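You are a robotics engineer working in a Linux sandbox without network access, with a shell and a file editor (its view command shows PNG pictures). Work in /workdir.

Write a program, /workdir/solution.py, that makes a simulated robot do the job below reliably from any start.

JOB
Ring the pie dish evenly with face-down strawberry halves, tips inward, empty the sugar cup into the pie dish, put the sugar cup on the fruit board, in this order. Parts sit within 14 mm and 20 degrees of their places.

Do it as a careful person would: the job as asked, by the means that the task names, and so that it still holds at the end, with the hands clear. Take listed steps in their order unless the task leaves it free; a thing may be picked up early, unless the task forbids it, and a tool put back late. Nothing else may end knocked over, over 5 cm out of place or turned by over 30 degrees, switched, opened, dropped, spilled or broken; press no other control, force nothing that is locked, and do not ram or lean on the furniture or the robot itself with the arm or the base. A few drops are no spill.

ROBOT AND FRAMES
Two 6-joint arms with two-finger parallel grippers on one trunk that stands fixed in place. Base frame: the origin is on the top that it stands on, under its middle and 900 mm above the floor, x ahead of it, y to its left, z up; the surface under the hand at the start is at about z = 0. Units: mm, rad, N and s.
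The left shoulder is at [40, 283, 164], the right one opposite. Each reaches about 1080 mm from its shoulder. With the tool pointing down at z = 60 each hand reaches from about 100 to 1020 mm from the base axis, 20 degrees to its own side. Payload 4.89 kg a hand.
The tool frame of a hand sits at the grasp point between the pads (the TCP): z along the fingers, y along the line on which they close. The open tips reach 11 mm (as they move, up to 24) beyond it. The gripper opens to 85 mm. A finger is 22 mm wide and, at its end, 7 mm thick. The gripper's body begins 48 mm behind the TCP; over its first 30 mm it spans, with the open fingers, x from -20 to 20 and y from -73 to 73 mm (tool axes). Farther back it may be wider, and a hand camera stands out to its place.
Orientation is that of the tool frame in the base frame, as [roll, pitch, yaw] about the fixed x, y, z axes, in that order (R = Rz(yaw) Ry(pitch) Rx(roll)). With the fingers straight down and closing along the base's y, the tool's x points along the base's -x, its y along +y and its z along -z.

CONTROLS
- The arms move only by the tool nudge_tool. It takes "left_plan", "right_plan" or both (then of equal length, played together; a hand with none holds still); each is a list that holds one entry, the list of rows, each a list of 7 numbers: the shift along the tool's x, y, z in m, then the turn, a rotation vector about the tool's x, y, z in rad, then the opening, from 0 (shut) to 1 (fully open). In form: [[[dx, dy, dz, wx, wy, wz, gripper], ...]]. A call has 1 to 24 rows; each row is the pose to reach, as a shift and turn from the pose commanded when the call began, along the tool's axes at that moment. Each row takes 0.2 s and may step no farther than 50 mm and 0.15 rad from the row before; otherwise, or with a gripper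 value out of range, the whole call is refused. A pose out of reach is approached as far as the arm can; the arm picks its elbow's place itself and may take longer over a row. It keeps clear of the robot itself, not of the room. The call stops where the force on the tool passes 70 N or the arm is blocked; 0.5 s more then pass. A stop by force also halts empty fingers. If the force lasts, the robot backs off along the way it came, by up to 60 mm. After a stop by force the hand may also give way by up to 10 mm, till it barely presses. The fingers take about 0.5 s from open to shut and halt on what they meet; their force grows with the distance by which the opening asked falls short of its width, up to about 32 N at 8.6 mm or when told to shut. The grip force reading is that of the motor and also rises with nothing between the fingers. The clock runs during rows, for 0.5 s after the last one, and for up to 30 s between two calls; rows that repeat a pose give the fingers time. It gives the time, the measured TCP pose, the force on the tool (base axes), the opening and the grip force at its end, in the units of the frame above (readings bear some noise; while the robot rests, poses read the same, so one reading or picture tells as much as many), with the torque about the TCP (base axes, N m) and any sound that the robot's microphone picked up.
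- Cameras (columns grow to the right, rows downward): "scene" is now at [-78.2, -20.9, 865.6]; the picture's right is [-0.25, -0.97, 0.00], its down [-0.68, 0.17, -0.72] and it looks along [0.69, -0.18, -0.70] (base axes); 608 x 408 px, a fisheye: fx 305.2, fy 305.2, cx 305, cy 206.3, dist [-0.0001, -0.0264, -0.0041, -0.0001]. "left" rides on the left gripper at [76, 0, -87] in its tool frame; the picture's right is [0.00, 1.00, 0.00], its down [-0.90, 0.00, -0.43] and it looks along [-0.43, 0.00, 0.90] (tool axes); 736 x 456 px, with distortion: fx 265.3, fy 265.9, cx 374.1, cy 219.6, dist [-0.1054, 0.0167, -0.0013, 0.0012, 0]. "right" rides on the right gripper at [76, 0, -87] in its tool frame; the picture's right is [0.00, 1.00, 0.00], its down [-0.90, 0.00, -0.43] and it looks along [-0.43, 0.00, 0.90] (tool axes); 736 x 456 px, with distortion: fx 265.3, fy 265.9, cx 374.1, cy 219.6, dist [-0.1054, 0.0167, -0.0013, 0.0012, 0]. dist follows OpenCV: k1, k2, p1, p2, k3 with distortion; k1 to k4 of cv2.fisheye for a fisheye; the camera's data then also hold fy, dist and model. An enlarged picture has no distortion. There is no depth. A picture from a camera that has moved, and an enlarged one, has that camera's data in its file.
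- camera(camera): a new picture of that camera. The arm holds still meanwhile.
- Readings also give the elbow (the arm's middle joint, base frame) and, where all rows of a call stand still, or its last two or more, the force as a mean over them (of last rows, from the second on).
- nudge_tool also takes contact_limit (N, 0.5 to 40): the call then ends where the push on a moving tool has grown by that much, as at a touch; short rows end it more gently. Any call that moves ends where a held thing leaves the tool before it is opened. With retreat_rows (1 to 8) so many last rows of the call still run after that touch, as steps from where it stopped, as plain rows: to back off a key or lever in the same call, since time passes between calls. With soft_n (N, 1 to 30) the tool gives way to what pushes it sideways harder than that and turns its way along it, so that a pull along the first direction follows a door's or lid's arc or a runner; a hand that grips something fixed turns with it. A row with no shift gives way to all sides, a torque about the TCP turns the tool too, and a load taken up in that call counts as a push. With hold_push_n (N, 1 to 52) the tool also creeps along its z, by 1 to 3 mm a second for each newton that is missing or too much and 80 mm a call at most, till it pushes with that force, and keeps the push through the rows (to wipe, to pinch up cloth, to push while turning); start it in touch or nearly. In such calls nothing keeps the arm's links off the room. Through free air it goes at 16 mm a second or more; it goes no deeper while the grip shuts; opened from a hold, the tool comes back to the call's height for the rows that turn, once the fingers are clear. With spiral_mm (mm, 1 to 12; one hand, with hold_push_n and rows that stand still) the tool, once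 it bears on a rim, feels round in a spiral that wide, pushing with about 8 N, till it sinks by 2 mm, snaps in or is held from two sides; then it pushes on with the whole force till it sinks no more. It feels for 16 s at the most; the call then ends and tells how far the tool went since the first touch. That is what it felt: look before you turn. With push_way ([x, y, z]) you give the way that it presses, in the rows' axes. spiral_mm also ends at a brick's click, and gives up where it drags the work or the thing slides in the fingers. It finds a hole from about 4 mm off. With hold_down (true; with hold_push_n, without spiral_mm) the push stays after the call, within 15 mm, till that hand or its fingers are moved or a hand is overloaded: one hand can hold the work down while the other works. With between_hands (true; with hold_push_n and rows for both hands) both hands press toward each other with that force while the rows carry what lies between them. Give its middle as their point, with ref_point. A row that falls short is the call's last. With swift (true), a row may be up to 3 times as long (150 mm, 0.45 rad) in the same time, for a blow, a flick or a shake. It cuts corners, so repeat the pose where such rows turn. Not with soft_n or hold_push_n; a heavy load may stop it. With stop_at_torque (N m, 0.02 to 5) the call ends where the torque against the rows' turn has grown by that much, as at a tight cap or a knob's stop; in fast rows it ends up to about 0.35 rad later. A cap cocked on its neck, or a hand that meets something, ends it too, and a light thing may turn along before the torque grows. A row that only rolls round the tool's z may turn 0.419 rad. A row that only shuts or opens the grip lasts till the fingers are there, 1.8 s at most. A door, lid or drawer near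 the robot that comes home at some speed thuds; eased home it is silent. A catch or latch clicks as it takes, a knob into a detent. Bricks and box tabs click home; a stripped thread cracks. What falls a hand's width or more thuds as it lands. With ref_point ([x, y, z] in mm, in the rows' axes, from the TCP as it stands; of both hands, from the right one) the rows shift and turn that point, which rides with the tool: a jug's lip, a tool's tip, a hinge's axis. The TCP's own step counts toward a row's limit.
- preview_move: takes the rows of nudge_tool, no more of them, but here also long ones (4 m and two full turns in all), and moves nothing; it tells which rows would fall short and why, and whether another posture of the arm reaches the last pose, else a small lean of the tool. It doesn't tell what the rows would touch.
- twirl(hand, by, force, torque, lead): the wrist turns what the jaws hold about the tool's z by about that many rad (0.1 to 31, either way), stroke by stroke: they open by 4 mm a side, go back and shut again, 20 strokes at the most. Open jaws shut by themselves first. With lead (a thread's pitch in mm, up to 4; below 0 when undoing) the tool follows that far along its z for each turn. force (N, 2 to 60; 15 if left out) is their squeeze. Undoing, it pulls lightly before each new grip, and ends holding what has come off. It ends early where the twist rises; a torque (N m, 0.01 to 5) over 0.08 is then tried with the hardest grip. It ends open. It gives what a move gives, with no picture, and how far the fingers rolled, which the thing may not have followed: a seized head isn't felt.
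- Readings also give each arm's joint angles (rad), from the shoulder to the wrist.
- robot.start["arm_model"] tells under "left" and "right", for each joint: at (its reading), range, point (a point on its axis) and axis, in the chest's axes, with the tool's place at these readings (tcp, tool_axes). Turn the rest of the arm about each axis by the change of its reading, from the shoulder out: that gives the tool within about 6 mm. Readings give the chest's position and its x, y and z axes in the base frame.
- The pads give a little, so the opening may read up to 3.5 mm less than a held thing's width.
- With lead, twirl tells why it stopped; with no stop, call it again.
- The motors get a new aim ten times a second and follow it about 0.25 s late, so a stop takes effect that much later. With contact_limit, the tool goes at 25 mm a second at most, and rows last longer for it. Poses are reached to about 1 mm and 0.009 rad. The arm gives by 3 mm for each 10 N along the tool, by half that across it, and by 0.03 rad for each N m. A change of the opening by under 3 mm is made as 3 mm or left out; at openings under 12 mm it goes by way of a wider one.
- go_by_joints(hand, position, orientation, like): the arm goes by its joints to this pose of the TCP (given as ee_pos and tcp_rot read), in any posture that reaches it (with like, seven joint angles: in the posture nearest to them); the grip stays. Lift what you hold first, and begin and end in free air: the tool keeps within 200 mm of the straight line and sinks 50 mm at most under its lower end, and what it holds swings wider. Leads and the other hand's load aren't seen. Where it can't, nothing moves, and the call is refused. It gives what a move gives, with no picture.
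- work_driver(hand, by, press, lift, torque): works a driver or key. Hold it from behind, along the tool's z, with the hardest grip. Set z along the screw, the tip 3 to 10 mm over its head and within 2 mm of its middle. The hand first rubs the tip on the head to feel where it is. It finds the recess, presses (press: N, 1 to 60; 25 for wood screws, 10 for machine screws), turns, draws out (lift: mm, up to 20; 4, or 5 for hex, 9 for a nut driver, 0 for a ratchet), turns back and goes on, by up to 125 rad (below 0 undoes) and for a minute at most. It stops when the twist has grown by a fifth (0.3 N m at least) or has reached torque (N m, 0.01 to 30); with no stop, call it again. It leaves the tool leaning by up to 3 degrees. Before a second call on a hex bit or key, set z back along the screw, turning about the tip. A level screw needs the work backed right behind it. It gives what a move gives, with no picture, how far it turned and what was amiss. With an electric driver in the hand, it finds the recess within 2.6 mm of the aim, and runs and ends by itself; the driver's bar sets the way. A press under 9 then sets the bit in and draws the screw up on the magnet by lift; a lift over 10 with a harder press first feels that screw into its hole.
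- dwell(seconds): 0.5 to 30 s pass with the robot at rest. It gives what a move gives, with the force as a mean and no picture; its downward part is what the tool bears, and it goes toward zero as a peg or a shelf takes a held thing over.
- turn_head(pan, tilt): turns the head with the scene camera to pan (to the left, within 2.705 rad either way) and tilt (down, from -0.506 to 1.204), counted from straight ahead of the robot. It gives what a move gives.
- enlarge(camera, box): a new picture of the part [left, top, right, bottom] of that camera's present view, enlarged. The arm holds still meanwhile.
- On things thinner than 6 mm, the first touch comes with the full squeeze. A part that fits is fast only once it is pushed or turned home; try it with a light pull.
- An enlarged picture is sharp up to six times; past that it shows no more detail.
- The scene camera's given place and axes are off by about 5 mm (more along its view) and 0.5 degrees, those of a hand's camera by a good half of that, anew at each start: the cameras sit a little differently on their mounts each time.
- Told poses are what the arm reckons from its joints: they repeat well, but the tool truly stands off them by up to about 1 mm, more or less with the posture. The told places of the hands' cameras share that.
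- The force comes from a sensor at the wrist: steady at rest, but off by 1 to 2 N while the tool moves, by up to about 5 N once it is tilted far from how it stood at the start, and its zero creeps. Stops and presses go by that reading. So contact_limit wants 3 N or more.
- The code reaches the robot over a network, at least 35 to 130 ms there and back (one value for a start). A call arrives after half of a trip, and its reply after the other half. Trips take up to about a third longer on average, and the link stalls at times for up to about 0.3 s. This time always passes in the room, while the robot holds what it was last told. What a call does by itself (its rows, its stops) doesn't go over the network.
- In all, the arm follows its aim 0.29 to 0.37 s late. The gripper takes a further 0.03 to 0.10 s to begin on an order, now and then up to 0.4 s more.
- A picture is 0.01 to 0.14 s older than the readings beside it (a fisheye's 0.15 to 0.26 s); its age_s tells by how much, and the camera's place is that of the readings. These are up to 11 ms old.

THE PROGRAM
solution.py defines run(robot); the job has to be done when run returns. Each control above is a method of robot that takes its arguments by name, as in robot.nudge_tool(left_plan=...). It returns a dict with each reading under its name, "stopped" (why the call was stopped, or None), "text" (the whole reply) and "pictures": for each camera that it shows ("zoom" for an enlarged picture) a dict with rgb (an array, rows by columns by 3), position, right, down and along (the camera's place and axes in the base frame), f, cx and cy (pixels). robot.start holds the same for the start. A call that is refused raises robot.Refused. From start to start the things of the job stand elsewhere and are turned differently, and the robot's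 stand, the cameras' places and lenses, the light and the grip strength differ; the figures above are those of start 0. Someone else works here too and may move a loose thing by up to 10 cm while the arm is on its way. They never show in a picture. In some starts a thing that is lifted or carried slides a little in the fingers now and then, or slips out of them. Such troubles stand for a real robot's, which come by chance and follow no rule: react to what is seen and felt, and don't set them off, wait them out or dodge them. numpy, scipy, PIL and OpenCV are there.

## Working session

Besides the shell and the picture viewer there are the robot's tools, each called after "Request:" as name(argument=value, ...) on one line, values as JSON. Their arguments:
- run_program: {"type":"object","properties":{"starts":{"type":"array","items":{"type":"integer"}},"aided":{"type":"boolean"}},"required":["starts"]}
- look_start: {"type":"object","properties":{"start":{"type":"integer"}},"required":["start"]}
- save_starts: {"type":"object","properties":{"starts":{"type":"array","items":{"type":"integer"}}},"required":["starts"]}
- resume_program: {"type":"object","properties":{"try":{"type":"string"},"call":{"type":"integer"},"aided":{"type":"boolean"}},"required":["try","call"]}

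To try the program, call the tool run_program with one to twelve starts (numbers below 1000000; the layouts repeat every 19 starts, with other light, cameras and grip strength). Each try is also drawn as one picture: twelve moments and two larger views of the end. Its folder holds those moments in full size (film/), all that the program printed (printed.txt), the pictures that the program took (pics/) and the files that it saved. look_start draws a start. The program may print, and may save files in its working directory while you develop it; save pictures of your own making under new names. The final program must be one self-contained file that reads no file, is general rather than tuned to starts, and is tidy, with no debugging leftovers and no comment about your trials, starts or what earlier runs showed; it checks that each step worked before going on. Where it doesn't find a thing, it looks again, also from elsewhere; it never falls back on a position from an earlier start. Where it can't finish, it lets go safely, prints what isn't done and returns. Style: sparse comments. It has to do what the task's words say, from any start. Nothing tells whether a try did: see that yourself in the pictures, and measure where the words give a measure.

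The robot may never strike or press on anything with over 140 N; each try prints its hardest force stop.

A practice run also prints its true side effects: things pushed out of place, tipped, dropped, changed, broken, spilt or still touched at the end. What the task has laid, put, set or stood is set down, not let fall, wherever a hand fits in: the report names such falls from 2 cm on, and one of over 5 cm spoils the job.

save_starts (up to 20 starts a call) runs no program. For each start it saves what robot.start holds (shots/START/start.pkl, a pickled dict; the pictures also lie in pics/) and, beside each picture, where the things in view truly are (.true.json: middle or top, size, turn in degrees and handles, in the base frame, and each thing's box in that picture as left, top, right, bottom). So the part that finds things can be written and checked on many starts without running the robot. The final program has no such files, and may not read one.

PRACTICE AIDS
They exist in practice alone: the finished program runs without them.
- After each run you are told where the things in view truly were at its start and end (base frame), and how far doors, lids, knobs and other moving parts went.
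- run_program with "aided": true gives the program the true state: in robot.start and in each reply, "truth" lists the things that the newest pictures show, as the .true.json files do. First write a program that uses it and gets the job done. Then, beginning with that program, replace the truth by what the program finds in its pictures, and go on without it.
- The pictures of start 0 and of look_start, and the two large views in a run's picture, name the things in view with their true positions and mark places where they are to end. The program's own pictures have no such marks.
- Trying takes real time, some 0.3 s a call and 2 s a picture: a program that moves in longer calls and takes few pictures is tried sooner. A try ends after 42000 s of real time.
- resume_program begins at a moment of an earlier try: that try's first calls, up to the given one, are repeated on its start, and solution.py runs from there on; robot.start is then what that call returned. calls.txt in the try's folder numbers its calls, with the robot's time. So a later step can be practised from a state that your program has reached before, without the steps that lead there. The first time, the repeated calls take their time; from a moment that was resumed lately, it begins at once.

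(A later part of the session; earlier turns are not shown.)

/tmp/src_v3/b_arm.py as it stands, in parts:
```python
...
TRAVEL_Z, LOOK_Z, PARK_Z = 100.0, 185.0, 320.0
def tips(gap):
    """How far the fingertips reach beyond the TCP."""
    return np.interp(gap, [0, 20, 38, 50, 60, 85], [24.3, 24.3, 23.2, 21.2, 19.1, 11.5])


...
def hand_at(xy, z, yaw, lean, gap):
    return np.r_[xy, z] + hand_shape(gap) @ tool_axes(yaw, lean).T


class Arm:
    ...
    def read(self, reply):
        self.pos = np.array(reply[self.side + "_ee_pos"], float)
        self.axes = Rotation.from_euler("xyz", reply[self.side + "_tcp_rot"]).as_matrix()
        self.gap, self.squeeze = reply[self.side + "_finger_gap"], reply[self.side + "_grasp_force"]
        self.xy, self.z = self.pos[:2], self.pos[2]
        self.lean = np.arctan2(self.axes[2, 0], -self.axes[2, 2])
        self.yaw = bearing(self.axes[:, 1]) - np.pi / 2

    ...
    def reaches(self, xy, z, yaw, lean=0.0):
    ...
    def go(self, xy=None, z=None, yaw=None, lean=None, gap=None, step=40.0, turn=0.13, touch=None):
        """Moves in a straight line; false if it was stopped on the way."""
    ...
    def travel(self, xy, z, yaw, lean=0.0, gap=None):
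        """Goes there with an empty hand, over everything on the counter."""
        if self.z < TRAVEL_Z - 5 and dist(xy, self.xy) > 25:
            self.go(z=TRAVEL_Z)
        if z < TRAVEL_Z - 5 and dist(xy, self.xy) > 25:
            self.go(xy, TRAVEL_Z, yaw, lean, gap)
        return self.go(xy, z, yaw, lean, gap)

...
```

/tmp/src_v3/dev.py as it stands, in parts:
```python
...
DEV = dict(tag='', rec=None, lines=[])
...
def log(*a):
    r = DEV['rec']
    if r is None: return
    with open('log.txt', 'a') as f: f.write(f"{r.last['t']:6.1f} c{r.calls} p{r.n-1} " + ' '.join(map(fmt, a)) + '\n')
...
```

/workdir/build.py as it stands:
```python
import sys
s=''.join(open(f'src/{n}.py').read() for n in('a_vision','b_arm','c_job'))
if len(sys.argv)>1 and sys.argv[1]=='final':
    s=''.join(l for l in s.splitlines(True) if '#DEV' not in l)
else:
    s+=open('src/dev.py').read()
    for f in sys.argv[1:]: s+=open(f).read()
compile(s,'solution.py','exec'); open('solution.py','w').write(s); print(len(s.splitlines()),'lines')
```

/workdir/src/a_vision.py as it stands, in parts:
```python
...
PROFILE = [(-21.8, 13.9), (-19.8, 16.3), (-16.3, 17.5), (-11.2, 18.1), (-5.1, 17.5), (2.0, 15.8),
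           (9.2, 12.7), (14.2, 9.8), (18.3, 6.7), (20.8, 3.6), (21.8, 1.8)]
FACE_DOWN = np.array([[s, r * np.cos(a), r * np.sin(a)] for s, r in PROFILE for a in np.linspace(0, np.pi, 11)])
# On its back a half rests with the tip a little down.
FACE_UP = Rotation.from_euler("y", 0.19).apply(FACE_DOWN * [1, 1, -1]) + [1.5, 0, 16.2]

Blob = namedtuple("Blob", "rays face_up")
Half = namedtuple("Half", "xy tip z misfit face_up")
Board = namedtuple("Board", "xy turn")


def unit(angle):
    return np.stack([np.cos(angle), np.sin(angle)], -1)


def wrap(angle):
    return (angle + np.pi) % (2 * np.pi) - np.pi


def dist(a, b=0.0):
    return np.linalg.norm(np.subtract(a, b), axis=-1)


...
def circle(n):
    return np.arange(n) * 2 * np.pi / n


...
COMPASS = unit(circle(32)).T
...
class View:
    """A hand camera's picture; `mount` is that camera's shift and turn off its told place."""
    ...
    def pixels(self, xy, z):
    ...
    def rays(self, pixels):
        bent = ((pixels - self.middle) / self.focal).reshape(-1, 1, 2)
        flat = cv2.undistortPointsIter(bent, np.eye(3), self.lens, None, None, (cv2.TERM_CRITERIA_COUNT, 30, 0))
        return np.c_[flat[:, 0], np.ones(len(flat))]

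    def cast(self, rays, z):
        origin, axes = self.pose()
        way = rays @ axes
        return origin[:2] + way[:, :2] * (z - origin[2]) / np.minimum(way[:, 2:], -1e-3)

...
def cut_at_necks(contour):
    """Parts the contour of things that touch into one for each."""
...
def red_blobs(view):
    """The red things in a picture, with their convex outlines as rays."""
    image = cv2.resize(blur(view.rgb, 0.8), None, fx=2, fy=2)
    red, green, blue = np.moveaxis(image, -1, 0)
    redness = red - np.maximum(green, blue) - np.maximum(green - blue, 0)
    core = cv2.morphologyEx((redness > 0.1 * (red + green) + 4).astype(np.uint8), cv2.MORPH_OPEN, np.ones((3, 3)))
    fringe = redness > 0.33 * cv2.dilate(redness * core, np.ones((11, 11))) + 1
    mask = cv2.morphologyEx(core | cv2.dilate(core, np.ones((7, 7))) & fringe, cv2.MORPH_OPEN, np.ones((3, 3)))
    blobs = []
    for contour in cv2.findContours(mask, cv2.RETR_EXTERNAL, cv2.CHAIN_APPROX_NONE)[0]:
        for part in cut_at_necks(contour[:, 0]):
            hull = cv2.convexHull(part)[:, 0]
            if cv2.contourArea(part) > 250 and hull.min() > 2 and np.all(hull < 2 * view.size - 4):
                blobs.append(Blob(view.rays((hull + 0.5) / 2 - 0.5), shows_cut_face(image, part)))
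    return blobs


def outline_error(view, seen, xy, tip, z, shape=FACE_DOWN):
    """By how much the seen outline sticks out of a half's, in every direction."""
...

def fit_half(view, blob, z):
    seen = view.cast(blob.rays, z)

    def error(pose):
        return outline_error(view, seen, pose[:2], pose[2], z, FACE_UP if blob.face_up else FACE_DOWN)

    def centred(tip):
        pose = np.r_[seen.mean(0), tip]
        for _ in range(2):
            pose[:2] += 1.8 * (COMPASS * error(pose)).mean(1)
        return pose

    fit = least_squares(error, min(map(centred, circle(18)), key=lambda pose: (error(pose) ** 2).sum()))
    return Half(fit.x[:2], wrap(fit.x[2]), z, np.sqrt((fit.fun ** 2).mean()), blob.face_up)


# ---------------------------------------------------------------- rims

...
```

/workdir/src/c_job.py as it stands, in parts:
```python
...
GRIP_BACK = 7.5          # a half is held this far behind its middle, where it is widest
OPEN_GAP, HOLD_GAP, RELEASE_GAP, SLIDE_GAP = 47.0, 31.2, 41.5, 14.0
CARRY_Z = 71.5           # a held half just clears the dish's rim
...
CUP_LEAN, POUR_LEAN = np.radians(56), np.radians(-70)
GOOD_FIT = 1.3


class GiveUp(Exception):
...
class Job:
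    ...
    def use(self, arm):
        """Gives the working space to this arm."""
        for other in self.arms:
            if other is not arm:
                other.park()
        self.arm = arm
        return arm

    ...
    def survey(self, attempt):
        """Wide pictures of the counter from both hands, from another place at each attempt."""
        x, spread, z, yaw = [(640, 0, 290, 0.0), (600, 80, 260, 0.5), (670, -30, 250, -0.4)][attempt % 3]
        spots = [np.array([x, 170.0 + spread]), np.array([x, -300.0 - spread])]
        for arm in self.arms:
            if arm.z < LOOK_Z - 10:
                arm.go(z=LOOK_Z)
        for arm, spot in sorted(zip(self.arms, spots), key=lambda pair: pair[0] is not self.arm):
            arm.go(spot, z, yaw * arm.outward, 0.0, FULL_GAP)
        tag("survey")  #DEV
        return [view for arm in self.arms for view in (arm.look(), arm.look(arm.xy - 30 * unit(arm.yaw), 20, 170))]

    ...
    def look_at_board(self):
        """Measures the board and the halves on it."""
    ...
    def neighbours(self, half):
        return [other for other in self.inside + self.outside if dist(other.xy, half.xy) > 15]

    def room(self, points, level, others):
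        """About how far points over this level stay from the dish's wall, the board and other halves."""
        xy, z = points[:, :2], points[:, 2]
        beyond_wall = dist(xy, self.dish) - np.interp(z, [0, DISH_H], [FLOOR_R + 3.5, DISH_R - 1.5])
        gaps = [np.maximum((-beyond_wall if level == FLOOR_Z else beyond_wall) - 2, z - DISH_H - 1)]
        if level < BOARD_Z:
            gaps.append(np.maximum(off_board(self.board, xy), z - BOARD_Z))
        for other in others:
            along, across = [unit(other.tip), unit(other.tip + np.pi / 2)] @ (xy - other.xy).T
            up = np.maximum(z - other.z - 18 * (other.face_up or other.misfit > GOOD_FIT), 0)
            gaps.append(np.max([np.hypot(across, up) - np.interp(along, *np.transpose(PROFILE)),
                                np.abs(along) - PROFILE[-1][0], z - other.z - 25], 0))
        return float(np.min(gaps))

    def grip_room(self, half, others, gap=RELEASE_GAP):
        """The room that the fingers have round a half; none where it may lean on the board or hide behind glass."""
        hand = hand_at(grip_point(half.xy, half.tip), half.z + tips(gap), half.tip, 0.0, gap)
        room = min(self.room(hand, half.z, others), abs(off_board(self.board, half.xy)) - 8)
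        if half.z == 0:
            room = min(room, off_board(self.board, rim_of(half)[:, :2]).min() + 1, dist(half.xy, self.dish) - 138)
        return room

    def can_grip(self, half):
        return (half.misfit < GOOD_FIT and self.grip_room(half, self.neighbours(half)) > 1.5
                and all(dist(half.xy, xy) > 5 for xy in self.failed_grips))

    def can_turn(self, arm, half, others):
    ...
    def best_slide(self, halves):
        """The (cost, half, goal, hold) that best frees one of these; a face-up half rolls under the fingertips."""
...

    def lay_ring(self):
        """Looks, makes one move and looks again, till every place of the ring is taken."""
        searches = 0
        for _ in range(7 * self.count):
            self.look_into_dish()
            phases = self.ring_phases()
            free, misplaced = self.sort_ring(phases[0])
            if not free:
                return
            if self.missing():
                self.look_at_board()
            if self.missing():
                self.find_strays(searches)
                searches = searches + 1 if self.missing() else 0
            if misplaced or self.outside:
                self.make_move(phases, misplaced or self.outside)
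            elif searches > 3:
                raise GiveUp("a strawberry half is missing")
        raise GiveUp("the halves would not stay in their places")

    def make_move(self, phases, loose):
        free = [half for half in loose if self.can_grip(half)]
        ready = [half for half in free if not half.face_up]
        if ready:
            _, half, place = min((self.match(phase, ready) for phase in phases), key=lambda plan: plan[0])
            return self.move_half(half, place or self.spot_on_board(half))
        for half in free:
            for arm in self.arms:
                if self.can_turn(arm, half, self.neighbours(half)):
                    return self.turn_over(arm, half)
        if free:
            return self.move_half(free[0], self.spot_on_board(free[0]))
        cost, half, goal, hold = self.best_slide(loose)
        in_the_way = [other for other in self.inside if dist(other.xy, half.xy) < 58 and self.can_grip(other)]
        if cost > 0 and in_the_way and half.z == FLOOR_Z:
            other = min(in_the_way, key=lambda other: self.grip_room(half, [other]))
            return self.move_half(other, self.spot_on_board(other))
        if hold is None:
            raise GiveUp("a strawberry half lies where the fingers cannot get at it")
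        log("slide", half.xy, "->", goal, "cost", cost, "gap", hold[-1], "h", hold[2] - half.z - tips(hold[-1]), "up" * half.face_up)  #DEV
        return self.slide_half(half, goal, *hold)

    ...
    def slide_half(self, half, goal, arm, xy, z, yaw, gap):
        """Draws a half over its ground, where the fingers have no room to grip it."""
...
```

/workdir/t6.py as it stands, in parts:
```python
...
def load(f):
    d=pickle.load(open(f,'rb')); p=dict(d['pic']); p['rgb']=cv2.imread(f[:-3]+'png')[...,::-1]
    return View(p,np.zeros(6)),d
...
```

View /tmp/m.png

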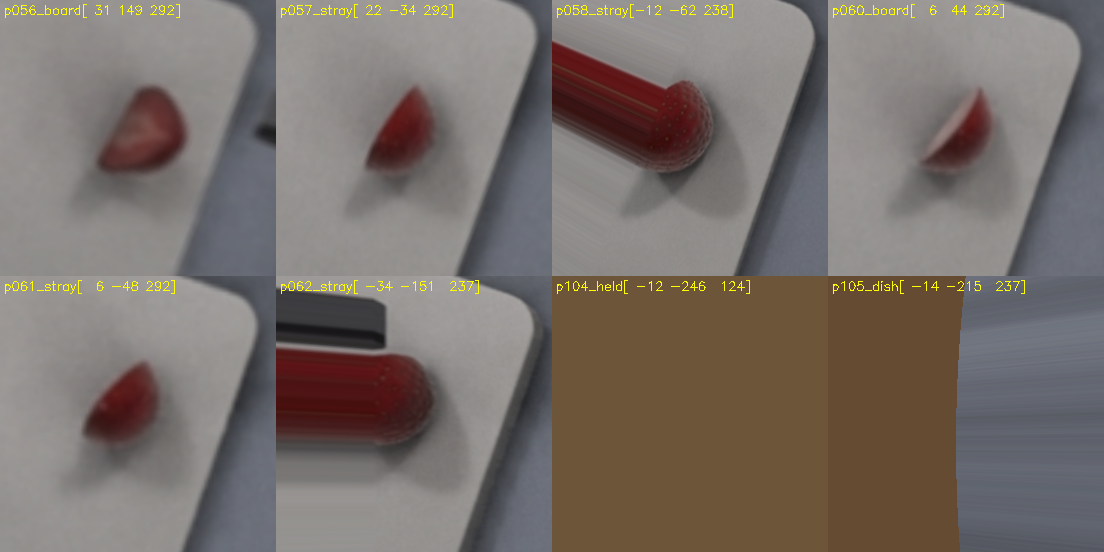

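```bash
cd /workdir && cat > t8.py <<'E'
import glob,pickle
exec(open('/workdir/src/a_vision.py').read())
ON_END = FACE_DOWN[:, ::-1] * [-1, 1, 1] + [0, 0, 21.8]
def fit2(view, blob, z, shape):
    seen = view.cast(blob.rays, z)
    def error(pose): return outline_error(view, seen, pose[:2], pose[2], z, shape)
    def centred(tip):
        pose = np.r_[seen.mean(0), tip]
        for _ in range(2): pose[:2] += 1.8 * (COMPASS * error(pose)).mean(1)
        return pose
    fit = least_squares(error, min(map(centred, circle(18)), key=lambda pose: (error(pose) ** 2).sum()))
    return Half(fit.x[:2], wrap(fit.x[2]), z, np.sqrt((fit.fun ** 2).mean()), blob.face_up)
np.set_printoptions(precision=1,suppress=True)
n=0
for f in sorted(glob.glob('/workdir/runs/029_start109/p*.pkl')):
    if 'board' not in f and 'stray' not in f: continue
    d=pickle.load(open(f,'rb')); T=[t for t in d['truth'] if t['name']=='strawberry half' and 70<t['tilt']<110]
    if not T: continue
    p=dict(d['pic']); p['rgb']=cv2.imread(f[:-3]+'png')[...,::-1]; v=View(p,np.zeros(6)); t=T[0]
    px=v.pixels(np.array(t['centre'][:2]),30)
    if np.any(px<30) or np.any(px>v.size-30): continue
    B=[b for b in red_blobs(v) if dist(v.cast(b.rays,25).mean(0),t['centre'][:2])<30]
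    n+=1
    if n%3: continue
    s=f.split('/')[-1][:-4]+f" cam {v.told_origin-t['centre']} "
    for b in B:
        h=fit2(v,b,12,ON_END); w=np.ptp(v.cast(b.rays,15)@COMPASS,axis=0)
        s+=f"| w {w.min():.0f} {w.max():.0f} lying {fit_half(v,b,12).misfit:.1f} end {h.misfit:.1f} {h.xy-t['centre'][:2]} {np.degrees(wrap(h.tip-np.radians(t['yaw']))):.0f}"
    print(s)
E
python3 t8.py; tail -12 runs/029_start109/log.txt | cut -c1-120
```

```text
p058_stray cam [-11.5 -62.5 237.7] 
p064_board cam [-12.7 152.1 292.1] | w 25 44 lying 2.7 end 0.6 [6.4 8.3] 91
p068_board cam [-47.2 120.1 292.5] | w 17 27 lying 8.6 end 4.8 [4.9 1.6] 135| w 17 25 lying 8.8 end 4.8 [-2.8 13.4] 92
p071_stray cam [-49.9 -57.6 292.5] | w 30 38 lying 2.6 end 0.4 [6.1 7.9] 91
p074_stray cam [ -54.4 -238.7  292.3] | w 36 56 lying 1.8 end 0.3 [5.2 6.8] 92
p078_stray cam [-26.8 -61.1 322.5] | w 27 38 lying 3.1 end 0.5 [6.2 7.2] 92
p084_stray cam [  16.  -160.   292.3] | w 30 44 lying 1.7 end 0.5 [5.6 7. ] 93
p087_stray cam [  4.3   4.7 236.4] | w 19 37 lying 4.6 end 0.4 [5.8 8.3] 90
p090_stray cam [  -4.6 -315.4  292.3] | w 34 65 lying 2.2 end 0.3 [5.3 5.2] 100
p095_stray cam [  29.8 -162.6  321.9] | w 25 45 lying 2.6 end 0.6 [9.4 7.6] 91
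p098_stray cam [ 25.6  -4.4 237.4] | w 16 24 lying 9.1 end 4.2 [-7.1  9.2] -131| w 16 25 lying 9.3 end 4.0 [ 6.9 -7.3] -50
p102_stray cam [ -0.4   7.1 237.1] | w 18 37 lying 4.7 end 0.5 [9.2 8.6] 90
p109_stray cam [  8.3  -8.4 237. ] | w 20 37 lying 4.6 end 0.4 [7.3 6.7] 90
p112_stray cam [ -5.3  40.8 292.3] | w 18 22 lying 8.9 end 4.1 [ 1.  10.9] 93| w 16 26 lying 9.0 end 3.8 [ 4.7 -9.3] -48
p115_stray cam [  8.8  -2.2 237. ] | w 19 37 lying 4.7 end 0.5 [7.6 6.6] 91
p119_stray cam [ 10.2  -8.3 236.9] | w 19 37 lying 4.5 end 0.5 [7.2 6.7] 91
p123_stray cam [-30.9  55.3 236.9] | w 16 24 lying 8.9 end 4.6 [10.3  4.1] 105| w 16 26 lying 9.1 end 4.2 [-10.6   5.7] -127
p126_stray cam [-65.  107.9 292.4] | w 17 27 lying 8.6 end 4.9 [6.3 2.3] 134| w 17 26 lying 8.7 end 4.6 [-11.6   8. ] -138
p130_board cam [-65.  110.1 291.8] | w 17 27 lying 8.4 end 4.8 [6.3 2.5] 134| w 18 26 lying 8.6 end 4.6 [-11.6   7.9] -140
p133_stray cam [-73.7   3.4 323. ] | w 23 39 lying 3.5 end 0.5 [5.4 8.7] 93
p136_stray cam [-30.6  69.3 237.4] | w 15 25 lying 8.9 end 4.8 [9.2 2.8] 111| w 15 26 lying 9.3 end 4.6 [-11.   6.] -129
p141_board cam [-36.5 138.7 292.9] | w 20 28 lying 7.7 end 3.9 [5.9 2.6] 145| w 21 26 lying 7.7 end 4.2 [-2.3 14.4] 107
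p144_stray cam [ -6.1  83.6 236.4] | w 18 24 lying 8.7 end 4.5 [7.3 2.8] 134| w 16 26 lying 8.5 end 4.3 [-9.4  6.1] -129
p149_board cam [-34.5 137.9 294. ] | w 24 42 lying 3.2 end 0.8 [5.  8.1] 94
p153_stray cam [-40.4  33.3 322.5] | w 18 26 lying 8.4 end 3.3 [ 7.2 -7.5] -48| w 19 23 lying 8.9 end 4.0 [-10.6   5.6] -135
 771.9 c500 p149 pressed 27.1
 776.9 c504 p149 TILTED (679.0 33.0 34.0) 90 -38.0
 776.9 c504 p150 dish 1.4
 776.9 c504 p150    ? pie dish [ 655.1 -241.2] err [0.1 0.8]
 776.9 c504 p150    ? strawberry half [ 691.7 -279. ] err [ 0.7 -0. ] 0.982  tilt 0 z 5.0 fit 0.206
 776.9 c504 p150    ? strawberry half [ 646.6 -294.8] err [0.6 0.2] -0.345  tilt 0 z 5.0 fit 0.286
 776.9 c504 p150    ? strawberry half [ 707. -237.] err [1. 0.] 0.919  tilt 0 z 5.0 fit 0.181
 776.9 c504 p150    ? strawberry half [ 610.7 -269.4] err [0.7 0.6] -1.8  tilt 0 z 5.0 fit 0.237
 776.9 c504 p150    ? strawberry half [ 683.9 -198.2] err [ 0.9 -0.2] 0.37  tilt 0 z 5.0 fit 0.283
 776.9 c504 p150    ? strawberry half [ 606.3 -223.1] err [ 1.3 -0.1] -0.0195  tilt 0 z 5.0 fit 0.244
 780.1 c506 p151 board 0.833
 780.1 c506 p151    ? fruit board [664.8 117.1] err [0.8 0.1]
```

```bash
cd /workdir && python3 - <<'E'
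p='src/a_vision.py'; s=open(p).read()
s=s.replace('''+ [1.5, 0, 16.2]

Blob''','''+ [1.5, 0, 16.2]
# Standing on its cut end, with the face toward +x.
ON_END = FACE_DOWN[:, ::-1] * [-1, 1, 1] + [0, 0, PROFILE[-1][0]]
GOOD_FIT = 1.3

Blob''')
s=s.replace('''Half = namedtuple("Half", "xy tip z misfit face_up")''','''Half = namedtuple("Half", "xy tip z misfit face_up on_end", defaults=[False])''')
a=s.index("def fit_half("); b=s.index("# ---------------------------------------------------------------- rims")
s=s[:a]+'''def fit_shape(view, seen, z, shape):
    def error(pose):
        return outline_error(view, seen, pose[:2], pose[2], z, shape)

    def centred(tip):
        pose = np.r_[seen.mean(0), tip]
        for _ in range(2):
            pose[:2] += 1.8 * (COMPASS * error(pose)).mean(1)
        return pose

    fit = least_squares(error, min(map(centred, circle(18)), key=lambda pose: (error(pose) ** 2).sum()))
    return fit.x[:2], wrap(fit.x[2]), z, np.sqrt((fit.fun ** 2).mean())


def fit_half(view, blob, z):
    """The pose of a half on the level z; only one that lies flat gets a misfit under GOOD_FIT."""
    seen = view.cast(blob.rays, z)
    lying = Half(*fit_shape(view, seen, z, FACE_UP if blob.face_up else FACE_DOWN), blob.face_up)
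    if lying.misfit > GOOD_FIT:
        *pose, misfit = fit_shape(view, seen, z, ON_END)
        if misfit < 0.9:
            return Half(*pose, GOOD_FIT + misfit, False, True)
    return lying


'''+s[b:]
s=s.replace('''        for part in cut_at_necks(contour[:, 0]):
''','''        size = np.ptp(view.cast(view.rays(cv2.convexHull(contour)[:, 0] / 2), 15.0) @ COMPASS, axis=0).max()
        for part in cut_at_necks(contour[:, 0]) if size > 52 else [contour[:, 0]]:
''')
open(p,'w').write(s)
p='src/c_job.py'; s=open(p).read()
s=s.replace("GOOD_FIT = 1.3\n","")
s=s.replace('''    def lay_ring(self):''','''    def tipping_push(self, half):
        """The (goal, arm, xy, z, yaw, gap) of a push that tips a standing half over, onto its face if may be."""
        z = half.z + 30 + tips(TIP_GAP)
        for turn, flip, arm in product((0, 0.6, -0.6, 1.2, -1.2, np.pi), (0, np.pi), self.arms):
            way, yaw = unit(half.tip + turn), half.tip + turn + flip
            path = [half.xy - 6 * unit(half.tip) + along * way for along in (-27, -8, 11)]
            if all(arm.reaches(xy, TRAVEL_Z, yaw) and self.room(hand_at(xy, z, yaw, 0.0, TIP_GAP), half.z, []) > 1
                   for xy in path):
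                return half.xy + 35 * way, arm, path[0], z, yaw, TIP_GAP
        return None

    def lay_ring(self):''')
s=s.replace("OPEN_GAP, HOLD_GAP, RELEASE_GAP, SLIDE_GAP = 47.0, 31.2, 41.5, 14.0","OPEN_GAP, HOLD_GAP, RELEASE_GAP, SLIDE_GAP, TIP_GAP = 47.0, 31.2, 41.5, 14.0, 12.5")
s=s.replace('''        cost, half, goal, hold = self.best_slide(loose)
''','''        for half in loose:
            push = half.on_end and self.untried(half) and self.tipping_push(half)
            if push:
                log("tip", half.xy, np.degrees(half.tip), push[0])  #DEV
                self.failed_grips.append(half.xy)
                return self.slide_half(half, *push)
        cost, half, goal, hold = self.best_slide(loose)
''')
s=s.replace('''        return (half.misfit < GOOD_FIT and self.grip_room(half, self.neighbours(half)) > 1.5
                and all(dist(half.xy, xy) > 5 for xy in self.failed_grips))
''','''        return half.misfit < GOOD_FIT and self.untried(half) and self.grip_room(half, self.neighbours(half)) > 1.5
''')
s=s.replace('''    def can_grip(self, half):''','''    def untried(self, half):
        return all(dist(half.xy, xy) > 5 for xy in self.failed_grips)

    def can_grip(self, half):''')
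s=s.replace("range(7 * self.count)","range(10 * self.count)")
s=s.replace("z - other.z - 25], 0))","z - other.z - (45 if other.on_end else 25)], 0))")
s=s.replace("18 * (other.face_up or other.misfit > GOOD_FIT), 0)","18 * (other.face_up or other.misfit > GOOD_FIT) - 25 * other.on_end, 0)")
open(p,'w').write(s)
E
sed -i 's/^ON_END.*//' t8.py; python3 t8.py | grep -c "| w.*| w"; python3 t8.py | wc -l;  python3 t5.py 'runs/029*/p*_dish.pkl' 'runs/028*/p*_board.pkl'; grep -n "c24[0-9] " runs/029_start109/log.txt | head -3 | cut -c1-100;  sed -n 236,246p runs/029_start109/calls.txt | cut -c1-120
```

```text
0
25
029*/p*_dish.pkl down 718 said up 0.0 fit[0.26 0.36 1.45] err[ 2.14  5.11 13.02] ang[0.54 1.39 8.15]
029*/p*_dish.pkl up 73 said up 72.0 fit[0.51 1.34 1.85] err[ 2.69  4.56 18.24] ang[  1.34   6.36 111.68]
029*/p*_dish.pkl junk 21 said up 0.0 fit[ 9.29 10.55 10.56] err[14.56 44.17 45.11] ang[ 27.45 165.96 165.96]
028*/p*_board.pkl down 148 said up 7.0 fit[0.5  2.06 2.47] err[ 3.39  9.76 20.76] ang[  1.02  68.18 146.07]
028*/p*_board.pkl junk 8 said up 0.0 fit[4.96 5.86 5.88] err[ 6.86 16.78 17.08] ang[ 57.28 139.1  153.78]
195: 389.4 c241 p56 board 0.845
196: 389.4 c241 p56    ? fruit board [664.8 117.1] err [0.8 0.1]
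197: 389.4 c241 p56    ? strawberry half [655.1  26.4] err [1.1 7.4] 75.9 UP tilt 90 z 12.0 fit 3.6
236 382.1 s nudge_tool
237 383.3 s nudge_tool
238 385.3 s nudge_tool
239 385.3 s enlarge
240 389.4 s nudge_tool
241 389.5 s enlarge
242 393.3 s nudge_tool
243 393.4 s enlarge
244 394.7 s nudge_tool
245 394.8 s enlarge
246 401.7 s nudge_tool
```

```bash
cd /workdir && cat > t9.py <<'E'
import glob,pickle,sys
from multiprocessing import Pool
exec(open('/workdir/src/a_vision.py').read())
np.set_printoptions(precision=0,suppress=True)
def one(f):
    cv2.setNumThreads(1); out=[]
    d=pickle.load(open(f,'rb')); T=[t for t in d['truth'] if t['name']=='strawberry half']
    p=dict(d['pic']); p['rgb']=cv2.imread(f[:-3]+'png')[...,::-1]; v=View(p,np.zeros(6))
    for b in red_blobs(v):
        c=v.cast(b.rays,15).mean(0)
        if not T: continue
        t=min(T,key=lambda t:dist(t['centre'][:2],c))
        if dist(t['centre'][:2],c)>25 or t['tilt']>5: continue
        z=min((0,5,12),key=lambda q:abs(q-t['foot_top_z'][0])); h=fit_half(v,b,z)
        out.append((f[5:],h.misfit,h.face_up,h.on_end,z,v.told_origin-t['centre']))
    return out
R=sum(Pool(8).map(one,[f for g in sys.argv[1:] for f in sorted(glob.glob(g))]),[])
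B=[r for r in R if r[4]==12]
print(len(B),'on board;',sum(r[1]>GOOD_FIT for r in B),'bad',sum(r[2] for r in B),'up',sum(r[3] for r in B),'end')
for r in B:
    if r[1]>GOOD_FIT or r[2]: print(r[0],f'{r[1]:.1f}',r[2:4],r[5])
print('others on end',[(r[0],r[4]) for r in R if r[4]!=12 and r[3]][:10])
E
python3 t9.py 'runs/02[78]*/p*_board.pkl'
```

```text
136 on board; 1 bad 0 up 0 end
028_start105/p018_board.pkl 1.4 (False, False) [104. -25. 304.]
others on end []
```

```bash
cd /workdir && ls *.py | tr '\n' ' '; ls runs | tr '\n' ' ' | cut -c1-1500; grep -l "resum" *.py
```

```text
base.py build.py drop.py exp1.py exp10.py exp11.py exp12.py exp2.py exp3.py exp4_tail.py exp5_tail.py exp6_tail.py exp7_tail.py exp8_tail.py exp9_tail.py fitshape.py judge.py mont.py rec.py slips.py solution.py summ.py t1.py t2.py t3.py t4.py t5.py t6.py t7.py t8.py t9.py tab.py vis0.py 002_start1 003_start0 004_start0 005_start0 006_start1 006_start2 007_start0 007_start4 008_start1 008_start2 008_start3 008_start4 008_start5 008_start6 008_start7 008_start8 009_start4 010_start4 011_start4 012_start2 012_start4 012_start7 013_start2 013_start4 013_start7 014_start2 014_start4 014_start7 015_start2 015_start3 015_start4 016_start3 016_start4 016_start5 017_start2 017_start4 017_start6 017_start8 018_start1 018_start10 018_start11 018_start12 018_start13 018_start14 018_start7 018_start9 019_start2 019_start3 019_start4 019_start5 019_start6 019_start8 020_start2 020_start3 020_start4 020_start5 020_start6 020_start8 021_start4 022_start4 023_start2 023_start5 024_start2 024_start4 024_start6 025_start2 025_start6 025_start8 026_start14 026_start15 026_start16 026_start17 026_start18 026_start7 027_start0 027_start14 027_start18 027_start7 028_start101 028_start102 028_start103 028_start104 028_start105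 028_start106 028_start107 028_start108 029_start109 029_start110 029_start111 029_start112 029_start113 029_start114 
```

Request:
save_starts(starts=[109])

```text
shots/109: start.pkl, pics/000_scene.true.json, pics/000_right.true.json, pics/000_left.true.json
```

```bash
cd /workdir && cat > mkres.py <<'E'
# usage: mkres.py RUNDIR START  -> res.py (practice harness: carries on from a resumed moment)
import sys,pickle,base64,re,numpy as np
run,S=sys.argv[1],sys.argv[2]
d=pickle.load(open(f'shots/{S}/start.pkl','rb')); d.pop('truth',None)
for p in d['pictures'].values(): p['rgb']=p['rgb'].shape
L=open(f'runs/{run}/log.txt').read()
num=lambda t:[float(x) for x in re.findall(r'-?\d+\.?\d*',t)]
M={m[0]:num(m[1])+list(np.radians(num(m[2]))) for m in re.findall(r'calib (\w+) \d+ \S+ \[(.*?)\] \[(.*?)\]',L)}
B=num(re.search(r'\? fruit board \[(.*?)\]',L)[1]); D=num(re.search(r'\? pie dish \[(.*?)\]',L)[1])
open('res.py','w').write(f'''
import base64
_run = run
def work(self):
    yield 'resumed'
    now = self.robot.dwell(seconds=0.5)
    for arm in self.arms:
        arm.read(now); arm.asked_gap = arm.gap
        if arm.side in {M!r}: arm.mount[:] = {M!r}[arm.side]; arm.calibrated = True
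    self.count, self.board, self.dish = 7, Board(np.array({B}), 0.0), np.array({D})
    self.arm = min(self.arms, key=lambda arm: arm.z)
    self.look_at_board(); self.lay_ring(); log('RING DONE')
Job.work = work
class Resumed:
    def __init__(s, r):
        s.r = r; s.start = pickle.loads(base64.b64decode({base64.b64encode(pickle.dumps(d))!r}))
        for p in s.start['pictures'].values(): p['rgb'] = np.zeros(p['rgb'], np.uint8)
    def __getattr__(s, n): return getattr(s.r, n)
def run(robot): _run(Resumed(robot))
'''.replace('np.float64',''))
E
python3 mkres.py 029_start109 109 && python3 build.py res.py
```

```text
1337 lines
```

Request:
resume_program(try="029_start109", call=238, aided=true)

```text
start 109: the program ran to its end; ended at 880 s after 295 calls; force stops 0; side effects: none; picture: runs/031_start109/film.png
truly, at the start (base frame, mm): pie dish middle [655.0, -242.0, 20.0], turned -89.0 degrees; strawberry half middle [666.0, 18.0, 21.0], turned 88.0 degrees; strawberry half middle [698.0, 71.0, 21.0], turned -121.0 degrees; strawberry half middle [705.0, 134.0, 21.0], turned 65.0 degrees; strawberry half middle [727.0, 196.0, 21.0], turned 46.0 degrees; strawberry half middle [612.0, 68.0, 21.0], turned -81.0 degrees; strawberry half middle [621.0, 134.0, 21.0], turned 56.0 degrees; strawberry half middle [653.0, 188.0, 21.0], turned -82.0 degrees; sugar cup middle [551.0, -416.0, 17.0], turned -169.0 degrees; fruit board middle [664.0, 117.0, 6.0], turned 71.0 degrees; strawberry slice middle [394.0, -84.0, 60.0], turned 86.0 degrees; strawberry slice middle [385.0, -98.0, 70.0], turned -155.0 degrees; strawberry top middle [459.0, 181.0, 21.0], turned -116.0 degrees; tablespoon middle [405.0, 4.0, 28.0], turned -178.0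 degrees; strawberry slice middle [365.0, -59.0, 51.0], turned -86.0 degrees; strawberry slice middle [357.0, -68.0, 56.0], turned 110.0 degrees
truly, at the end (base frame, mm): pie dish middle [655.0, -242.0, 20.0], turned -89.0 degrees; strawberry half middle [706.0, -237.0, 14.0], turned 96.0 degrees; strawberry half middle [637.0, -191.0, 14.0], turned -162.0 degrees; strawberry half middle [683.0, -198.0, 14.0], turned 148.0 degrees; strawberry half middle [645.0, -296.0, 14.0], turned -4.0 degrees; strawberry half middle [610.0, -270.0, 14.0], turned -58.0 degrees; strawberry half middle [691.0, -279.0, 14.0], turned 46.0 degrees; strawberry half middle [605.0, -223.0, 14.0], turned -108.0 degrees; sugar cup middle [551.0, -416.0, 17.0], turned -169.0 degrees; fruit board middle [664.0, 117.0, 6.0], turned 71.0 degrees; scraps tub lid middle [649.0, 600.0, 135.0], turned to -0.0 degrees (shut 0.0, open 108.0); sugar dish middle [435.0, -485.0, 23.0], turned -90.0 degrees; kitchen scale tare button middle [564.0, -615.0, 19.0], slid to -0.0 (shut 0.0, open 2.0); scraps tub middle [650.0, 600.0, 64.0], turned -90.0 degrees; strawberry middle [442.0, 353.0, 14.0], turned -71.0 degrees; tea towel middle [345.0, 602.0, 3.0], its own corners [[178.0, 716.0, 1.0], [180.0, 711.0, 3.0], [187.0, 712.0, 4.0], [192.0, 712.0, 6.0]], 27% lying open
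truly, parts that move: clamshell lid turns from 0 (shut) to 180 (open) degrees: 180 at the start, 180 to 180 on the way, 180 at the end; scraps tub lid turns from 0 (shut) to 108 (open) degrees: -0 at the start, -0 to -0 on the way, -0 at the end; kitchen scale tare button slides from 0 (shut) to 2 (open) mm: -0 at the start, -0 to -0 on the way, -0 at the end; scraps tub handle turns from -138 (shut) to 138 (open) degrees: -138 at the start, -138 to -138 on the way, -138 at the end
```

```bash
cd /workdir && grep -E 'grip2|SLIP|SOUND|slide|turn| tip |MOVED pie|DONE|replan|not seen|TILTED| move |pressed' runs/031_start109/log.txt | sed -E 's/ +/ /g' | cut -c1-110 | head -40;  for s in 110 111; do echo "== $s"; grep -E 'DROP|slide|MOVED pie|replan|not seen|pressed' runs/029_start$s/log.txt | sed -E 's/ +/ /g; s/ c[0-9]+ / /' | cut -c1-100 | head -30; done
```

```text
 390.0 c3 p-1 TILTED (654.0 19.0 34.0) 90 -30.0
 390.0 c3 p-1 TILTED (631.0 -122.0 7.0) 169 -58.0
 406.1 c11 p4 tip [658.9 28.1] 59.9 [676.4 58.4]
 424.4 c20 p4 TILTED (658.0 25.0 34.0) 90 -31.0
 432.8 c26 p8 tip [661.7 32.3] 62.7 [677.7 63.4]
 446.0 c34 p8 TILTED (671.0 48.0 34.0) 90 -27.0
 455.1 c40 p12 tip [673.8 56.8] 64.1 [689.1 88.3]
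 470.2 c48 p12 TILTED (680.0 69.0 34.0) 90 -26.0
 480.3 c56 p17 tip [683.4 77.5] 66.3 [697.5 109.5]
 493.8 c64 p17 TILTED (691.0 94.0 34.0) 90 -22.0
 503.7 c72 p22 tip [693.6 103.3] 69.9 [705.6 136.2]
 516.4 c80 p22 TILTED (694.0 104.0 34.0) 90 -20.0
 526.3 c88 p27 tip [696.5 112.2] 72.5 [707. 145.6]
 539.6 c96 p27 TILTED (699.0 120.0 34.0) 90 -17.0
 550.9 c104 p32 tip [701.6 128.8] 74.4 [711. 162.5]
 564.0 c112 p32 TILTED (704.0 135.0 34.0) 90 -14.0
 575.4 c120 p37 tip [705.8 144.1] 79.1 [712.5 178.5]
 589.6 c128 p37 TILTED (707.0 151.0 34.0) 90 -10.0
 600.5 c136 p42 tip [708.3 159.6] 81.1 [713.7 194.2]
 615.1 c144 p42 TILTED (711.0 178.0 34.0) 90 -9.0
 625.1 c152 p47 tip [712.1 186.9] 83.5 [716.1 221.6]
 638.4 c160 p47 TILTED (713.0 188.0 34.0) 90 -7.0
 649.5 c168 p52 tip [713.3 197.2] 84.9 [716.4 232.1]
 664.4 c176 p52 TILTED (715.0 215.0 34.0) 90 -3.0
 676.0 c184 p57 tip [715.6 223.2] 89.2 [716.1 258.2]
 705.7 c202 p63 move left [729.5 287.9] -> [ 637.2 -191.5] flip 0 
 741.4 c223 p66 slide [ 630.1 -121.4] -> [673. -85.4] cost -3.6 gap 52 h 3.5 up
 766.3 c231 p66 TILTED (676.0 -87.0 7.0) 169 -67.0
 782.9 c238 p70 move left [675.3 -86.8] -> [652.3 32.6] flip 0 up
 799.6 c249 p71 TILTED (653.0 34.0 55.0) 169 0
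 810.1 c257 p72 TILTED (653.0 34.0 19.0) 169 -1.0
 813.3 c259 p74 turn left [652. 34.8]
 835.2 c268 p75 turned 1.8 11.5
 843.7 c274 p77 move right [649. 46.6] -> [ 646.4 -295.4] flip 0 
 876.0 c294 p80 RING DONE
== 110
 104.8 p16 DROP dish [ 708.5 -183.5] d 74.6
 240.4 p33 DROP any [ 678.9 -141.5] d 84.6
 253.9 p38 slide [705.9 -98.4] -> [578.2 -51.9] cost -1.6 gap 53 h 14.5 up
 279.9 p43 slide [693.4 -89.4] -> [584.4 -49.8] cost -2.1 gap 53 h 14.5 up
 306.6 p48 slide [765.5 -75.9] -> [725.7 -98.9] cost -0.307 gap 14.0 h 15.0 
 321.1 p48 pressed 0.3
 351.1 p53 DROP dish [ 709.1 -187.6] d 72.8
 353.6 p54 slide [ 687.8 -168.3] -> [ 660.2 -191.4] cost 0.982 gap 14.0 h 15.0 up
 365.0 p54 pressed 2.4
 476.3 p69 slide [684.9 -89.1] -> [585.2 -52.8] cost 0.739 gap 53 h 14.5 up
 501.8 p73 slide [679.3 -88.3] -> [ 732. -107.4] cost 1.6 gap 52 h 14.5 up
 526.8 p77 slide [ 722.7 -114.4] -> [594.9 -67.9] cost 0.385 gap 51 h 14.5 up
 551.2 p81 slide [ 707.2 -109.5] -> [588.8 -66.4] cost 1.2 gap 51 h 14.5 up
 575.7 p85 slide [ 684.8 -102.1] -> [585.2 -65.9] cost 0.65 gap 51 h 14.5 up
 599.7 p89 slide [669.1 -96.9] -> [588.3 -67.5] cost -2.9 gap 51 h 14.5 up
 622.7 p93 slide [663.2 -95.1] -> [575.8 9.1] cost -1.6 gap 51 h 14.5 up
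 645.4 p97 slide [660.2 -94.4] -> [579.3 -65. ] cost 0.15 gap 53 h 14.5 up
 668.5 p101 slide [653.8 -93.8] -> [573. -64.3] cost 0.15 gap 53 h 14.5 up
 692.0 p105 slide [648.3 -93.2] -> [573.7 -4.3] cost -2.1 gap 47 h 14.5 up
 715.5 p109 slide [646.6 -92.4] -> [ 552. -109.1] cost 0.802 gap 51 h 3.5 up
 743.8 p113 slide [ 556.7 -108.2] -> [563. -72.8] cost -4.1 gap 45 h 3.5 up
== 111
 95.1 p16 DROP dish [ 719. -162.4] d 73.9
 229.0 p33 DROP any [ 618.2 -216.9] d 49.7
 231.6 p34 slide [ 654.1 -164.2] -> [ 654.1 -260.2] cost -1.2 gap 14.0 h 15.0 
 243.6 p34 pressed 1.0
 251.7 p35 slide [ 655. -202.5] -> [ 667.3 -236.3] cost -1.5 gap 14.0 h 15.0 
 262.8 p35 pressed 1.1
 298.3 p39 slide [ 622. -164.2] -> [ 646.2 -178.2] cost 2.2 gap 14.0 h 15.0 up
 313.0 p39 pressed 3.6
 318.1 p40 slide [ 630.7 -163.2] -> [ 640.7 -180.5] cost 2.1 gap 14.0 h 15.0 up
 329.8 p40 pressed 3.3
 334.5 p41 slide [ 631.2 -163.1] -> [ 648.5 -173.1] cost 5.3 gap 14.0 h 15.0 up
 346.5 p41 pressed 2.9
 351.2 p42 slide [ 628.7 -164.4] -> [ 635.7 -176.6] cost 7.0 gap 14.0 h 15.0 up
 362.9 p42 pressed 2.9
 367.3 p43 slide [ 629.2 -166. ] -> [ 648.9 -162.5] cost 6.3 gap 49 h 14.5 up
 382.7 p44 slide [ 647.1 -163.7] -> [ 661.1 -187.9] cost -2.5 gap 47 h 14.5 up
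 397.7 p45 slide [ 661.4 -172.4] -> [ 642.6 -165.5] cost -1.1 gap 43 h 14.5 up
 412.0 p46 slide [ 647.1 -167.1] -> [ 639.3 -171.6] cost -2.2 gap 51 h 14.5 up
 428.1 p47 slide [ 616.2 -209.7] -> [ 630.2 -233.9] cost -3.8 gap 14.0 h 15.0 
 441.6 p47 pressed 0.9
 471.2 p51 slide [ 647.2 -167.3] -> [ 640.2 -179.4] cost -4.1 gap 53 h 14.5 up
 486.2 p52 slide [ 647.1 -167.6] -> [ 647.1 -195.6] cost -1.3 gap 53 h 14.5 up
 500.4 p53 slide [ 647.3 -171.8] -> [ 637.3 -189.1] cost -1.0 gap 53 h 3.5 up
```

```bash
cd /workdir && python3 - <<'E'
p='src/c_job.py'; s=open(p).read()
a=s.index("    def tipping_push("); b=s.index("    def lay_ring(")
s=s[:a]+'''    def tipping_slide(self, half):
        """The (goal, arm, xy, z, yaw, gap) to draw a standing half over by its tip, onto its face if may be."""
        xy, z = half.xy - 2 * unit(half.tip), half.z + 40 + tips(SLIDE_GAP)
        for turn, flip, arm in product((0, 0.7, -0.7, np.pi), (0, np.pi), self.arms):
            move, yaw = 22 * unit(half.tip + turn), half.tip + flip
            if (arm.reaches(xy, TRAVEL_Z, yaw) and arm.reaches(xy + move, TRAVEL_Z, yaw)
                    and self.room(hand_at(xy + move, z - 9, yaw, 0.0, SLIDE_GAP), half.z, []) > 1):
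                return half.xy + move, arm, xy, z, yaw, SLIDE_GAP
        return None

'''+s[b:]
s=s.replace("self.tipping_push(half)","self.tipping_slide(half)").replace("SLIDE_GAP, TIP_GAP = 47.0, 31.2, 41.5, 14.0, 12.5","SLIDE_GAP = 47.0, 31.2, 41.5, 14.0")
open(p,'w').write(s)
E
cat > stop3.py <<'E'
_mm = Job.make_move; CNT = [0]
def make_move(self, *a):
    CNT[0] += 1
    if CNT[0] > 2: raise GiveUp('practice stop')
    return _mm(self, *a)
Job.make_move = make_move
E
python3 build.py res.py stop3.py
```

```text
1342 lines
```

Request:
resume_program(try="029_start109", call=238, aided=true)

```text
start 109: the program ran to its end; ended at 478 s after 44 calls; force stops 0; side effects: none; picture: runs/032_start109/film.png
truly, at the start (base frame, mm): pie dish middle [655.0, -242.0, 20.0], turned -89.0 degrees; strawberry half middle [666.0, 18.0, 21.0], turned 88.0 degrees; strawberry half middle [698.0, 71.0, 21.0], turned -121.0 degrees; strawberry half middle [705.0, 134.0, 21.0], turned 65.0 degrees; strawberry half middle [727.0, 196.0, 21.0], turned 46.0 degrees; strawberry half middle [612.0, 68.0, 21.0], turned -81.0 degrees; strawberry half middle [621.0, 134.0, 21.0], turned 56.0 degrees; strawberry half middle [653.0, 188.0, 21.0], turned -82.0 degrees; sugar cup middle [551.0, -416.0, 17.0], turned -169.0 degrees; fruit board middle [664.0, 117.0, 6.0], turned 71.0 degrees; strawberry slice middle [394.0, -84.0, 60.0], turned 86.0 degrees; strawberry slice middle [385.0, -98.0, 70.0], turned -155.0 degrees; strawberry top middle [459.0, 181.0, 21.0], turned -116.0 degrees; tablespoon middle [405.0, 4.0, 28.0], turned -178.0 degrees; strawberry slice middle [365.0, -59.0, 51.0], turned -86.0 degrees; strawberry slice middle [357.0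, -68.0, 56.0], turned 110.0 degrees
truly, at the end (base frame, mm): pie dish middle [655.0, -242.0, 20.0], turned -89.0 degrees; strawberry half middle [706.0, -237.0, 14.0], turned 96.0 degrees; strawberry half middle [659.0, 20.0, 34.0], turned -40.0 degrees; strawberry half middle [683.0, -198.0, 14.0], turned 148.0 degrees; strawberry half middle [631.0, -122.0, 7.0], turned -58.0 degrees; strawberry half middle [610.0, -270.0, 14.0], turned -58.0 degrees; strawberry half middle [691.0, -279.0, 14.0], turned 46.0 degrees; strawberry half middle [605.0, -223.0, 14.0], turned -108.0 degrees; sugar cup middle [551.0, -416.0, 17.0], turned -169.0 degrees; fruit board middle [664.0, 117.0, 6.0], turned 71.0 degrees; scraps tub lid middle [649.0, 600.0, 135.0], turned to -0.0 degrees (shut 0.0, open 108.0); sugar dish middle [435.0, -485.0, 23.0], turned -90.0 degrees; scraps tub middle [650.0, 600.0, 64.0], turned -90.0 degrees; kitchen scale tare button middle [564.0, -615.0, 19.0], slid to -0.0 (shut 0.0, open 2.0); strawberry middle [442.0, 353.0, 14.0], turned -71.0 degrees; tea towel middle [345.0, 602.0, 3.0], its own corners [[178.0, 716.0, 1.0], [180.0, 711.0, 3.0], [187.0, 712.0, 4.0], [192.0, 712.0, 6.0]], 27% lying open
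truly, parts that move: scraps tub lid turns from 0 (shut) to 108 (open) degrees: -0 at the start, -0 to -0 on the way, -0 at the end; clamshell lid turns from 0 (shut) to 180 (open) degrees: 180 at the start, 180 to 180 on the way, 180 at the end; kitchen scale tare button slides from 0 (shut) to 2 (open) mm: -0 at the start, -0 to -0 on the way, -0 at the end
Not done from this step on: resumed (practice stop)
```

```bash
cd /workdir && grep -E 'grip2|SLIP|SOUND|slide|turn| tip |MOVED pie|DONE|replan|not seen|TILTED| move |pressed|z 12' $(ls -d runs/*_start109 | tail -1)/log.txt | sed -E 's/ +/ /g' | cut -c1-110 | head -40
```

```text
 390.0 c3 p-1 TILTED (654.0 19.0 34.0) 90 -30.0
 390.0 c3 p-1 TILTED (631.0 -122.0 7.0) 169 -58.0
 390.0 c3 p0 ? strawberry half [658.3 27.9] err [4.3 8.9] 1.1 tilt 90 z 12.0 fit 1.9
 399.4 c7 p2 ? strawberry half [658.6 28.2] err [4.6 9.2] 0.554 tilt 90 z 12.0 fit 1.8
 405.1 c11 p4 ? strawberry half [658.6 28.2] err [4.6 9.2] 0.554 tilt 90 z 12.0 fit 1.8
 405.1 c11 p4 tip [658.6 28.2] 60.6 [669.4 47.4]
 424.0 c16 p4 pressed -1.0
 432.3 c22 p6 ? strawberry half [657.5 26.5] err [3.5 7.5] 5.8 tilt 90 z 12.0 fit 2.1
 436.9 c26 p8 ? strawberry half [657.5 26.5] err [3.5 7.5] 5.8 tilt 90 z 12.0 fit 2.1
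 436.9 c26 p8 slide [657.5 26.5] -> [666.5 26.5] cost -4.8 gap 14.0 h 15.0 
 448.6 c30 p8 pressed 25.4
 455.1 c34 p8 TILTED (659.0 20.0 34.0) 90 -40.0
 466.3 c37 p10 ? strawberry half [663.8 25.6] err [4.8 5.6] 4.4 tilt 90 z 12.0 fit 2.1
 471.3 c41 p12 ? strawberry half [663.8 25.6] err [4.8 5.6] 4.4 tilt 90 z 12.0 fit 2.1
```

```bash
cd /workdir && cat > exp13.py <<'E'
def work(self):
    yield 'exp'
    now = self.robot.dwell(seconds=0.5)
    for arm in self.arms: arm.read(now); arm.asked_gap = arm.gap
    arm = self.use(self.arms[0])
    def state(n):
        T = [t for t in self.robot.camera(camera='left')['truth'] if t['name'] == 'strawberry half' and t['centre'][1] > -60]
        log(n, arm.pos, [(t['centre'], t['tilt'], t['yaw']) for t in T], self.robot.last['left_contact_force'])
    xy, tip = np.array([658.6, 28.2]), np.radians(60.6); way = unit(tip)
    arm.travel(xy - 33 * way, TRAVEL_Z, tip, gap=12.5); state('above')
    z0 = 12 + tips(12.5)
    for k in range(9):
        arm.go(xy + (-33 + 5 * k) * way, z0 + 19 + 2.9 * k, tip, 0.0); state(k)
    arm.go(z=TRAVEL_Z); state('end')
Job.work = work
E
python3 build.py res.py exp13.py
```

```text
1351 lines
```

Request:
resume_program(try="029_start109", call=238, aided=true)

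```text
start 109: the program ran to its end; ended at 410 s after 26 calls; force stops 0; side effects: none; picture: runs/033_start109/film.png
truly, at the start (base frame, mm): pie dish middle [655.0, -242.0, 20.0], turned -89.0 degrees; strawberry half middle [666.0, 18.0, 21.0], turned 88.0 degrees; strawberry half middle [698.0, 71.0, 21.0], turned -121.0 degrees; strawberry half middle [705.0, 134.0, 21.0], turned 65.0 degrees; strawberry half middle [727.0, 196.0, 21.0], turned 46.0 degrees; strawberry half middle [612.0, 68.0, 21.0], turned -81.0 degrees; strawberry half middle [621.0, 134.0, 21.0], turned 56.0 degrees; strawberry half middle [653.0, 188.0, 21.0], turned -82.0 degrees; sugar cup middle [551.0, -416.0, 17.0], turned -169.0 degrees; fruit board middle [664.0, 117.0, 6.0], turned 71.0 degrees; strawberry slice middle [394.0, -84.0, 60.0], turned 86.0 degrees; strawberry slice middle [385.0, -98.0, 70.0], turned -155.0 degrees; strawberry top middle [459.0, 181.0, 21.0], turned -116.0 degrees; tablespoon middle [405.0, 4.0, 28.0], turned -178.0 degrees; strawberry slice middle [365.0, -59.0, 51.0], turned -86.0 degrees; strawberry slice middle [357.0, -68.0, 56.0], turned 110.0 degrees
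truly, at the end (base frame, mm): pie dish middle [655.0, -242.0, 20.0], turned -89.0 degrees; strawberry half middle [706.0, -237.0, 14.0], turned 96.0 degrees; strawberry half middle [662.0, 32.0, 34.0], turned -24.0 degrees; strawberry half middle [683.0, -198.0, 14.0], turned 148.0 degrees; strawberry half middle [631.0, -122.0, 7.0], turned -58.0 degrees; strawberry half middle [610.0, -270.0, 14.0], turned -58.0 degrees; strawberry half middle [691.0, -279.0, 14.0], turned 46.0 degrees; strawberry half middle [605.0, -223.0, 14.0], turned -108.0 degrees; sugar cup middle [551.0, -416.0, 17.0], turned -169.0 degrees; fruit board middle [664.0, 117.0, 6.0], turned 71.0 degrees; scraps tub lid middle [649.0, 600.0, 135.0], turned to -0.0 degrees (shut 0.0, open 108.0); sugar dish middle [435.0, -485.0, 23.0], turned -90.0 degrees; kitchen scale tare button middle [564.0, -615.0, 19.0], slid to -0.0 (shut 0.0, open 2.0); scraps tub middle [650.0, 600.0, 64.0], turned -90.0 degrees; strawberry middle [442.0, 353.0, 14.0], turned -71.0 degrees; tea towel middle [345.0, 602.0, 3.0], its own corners [[178.0, 716.0, 1.0], [180.0, 711.0, 3.0], [187.0, 712.0, 4.0], [192.0, 712.0, 6.0]], 27% lying open
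truly, parts that move: scraps tub lid turns from 0 (shut) to 108 (open) degrees: -0 at the start, -0 to -0 on the way, -0 at the end; kitchen scale tare button slides from 0 (shut) to 2 (open) mm: -0 at the start, -0 to -0 on the way, -0 at the end
```

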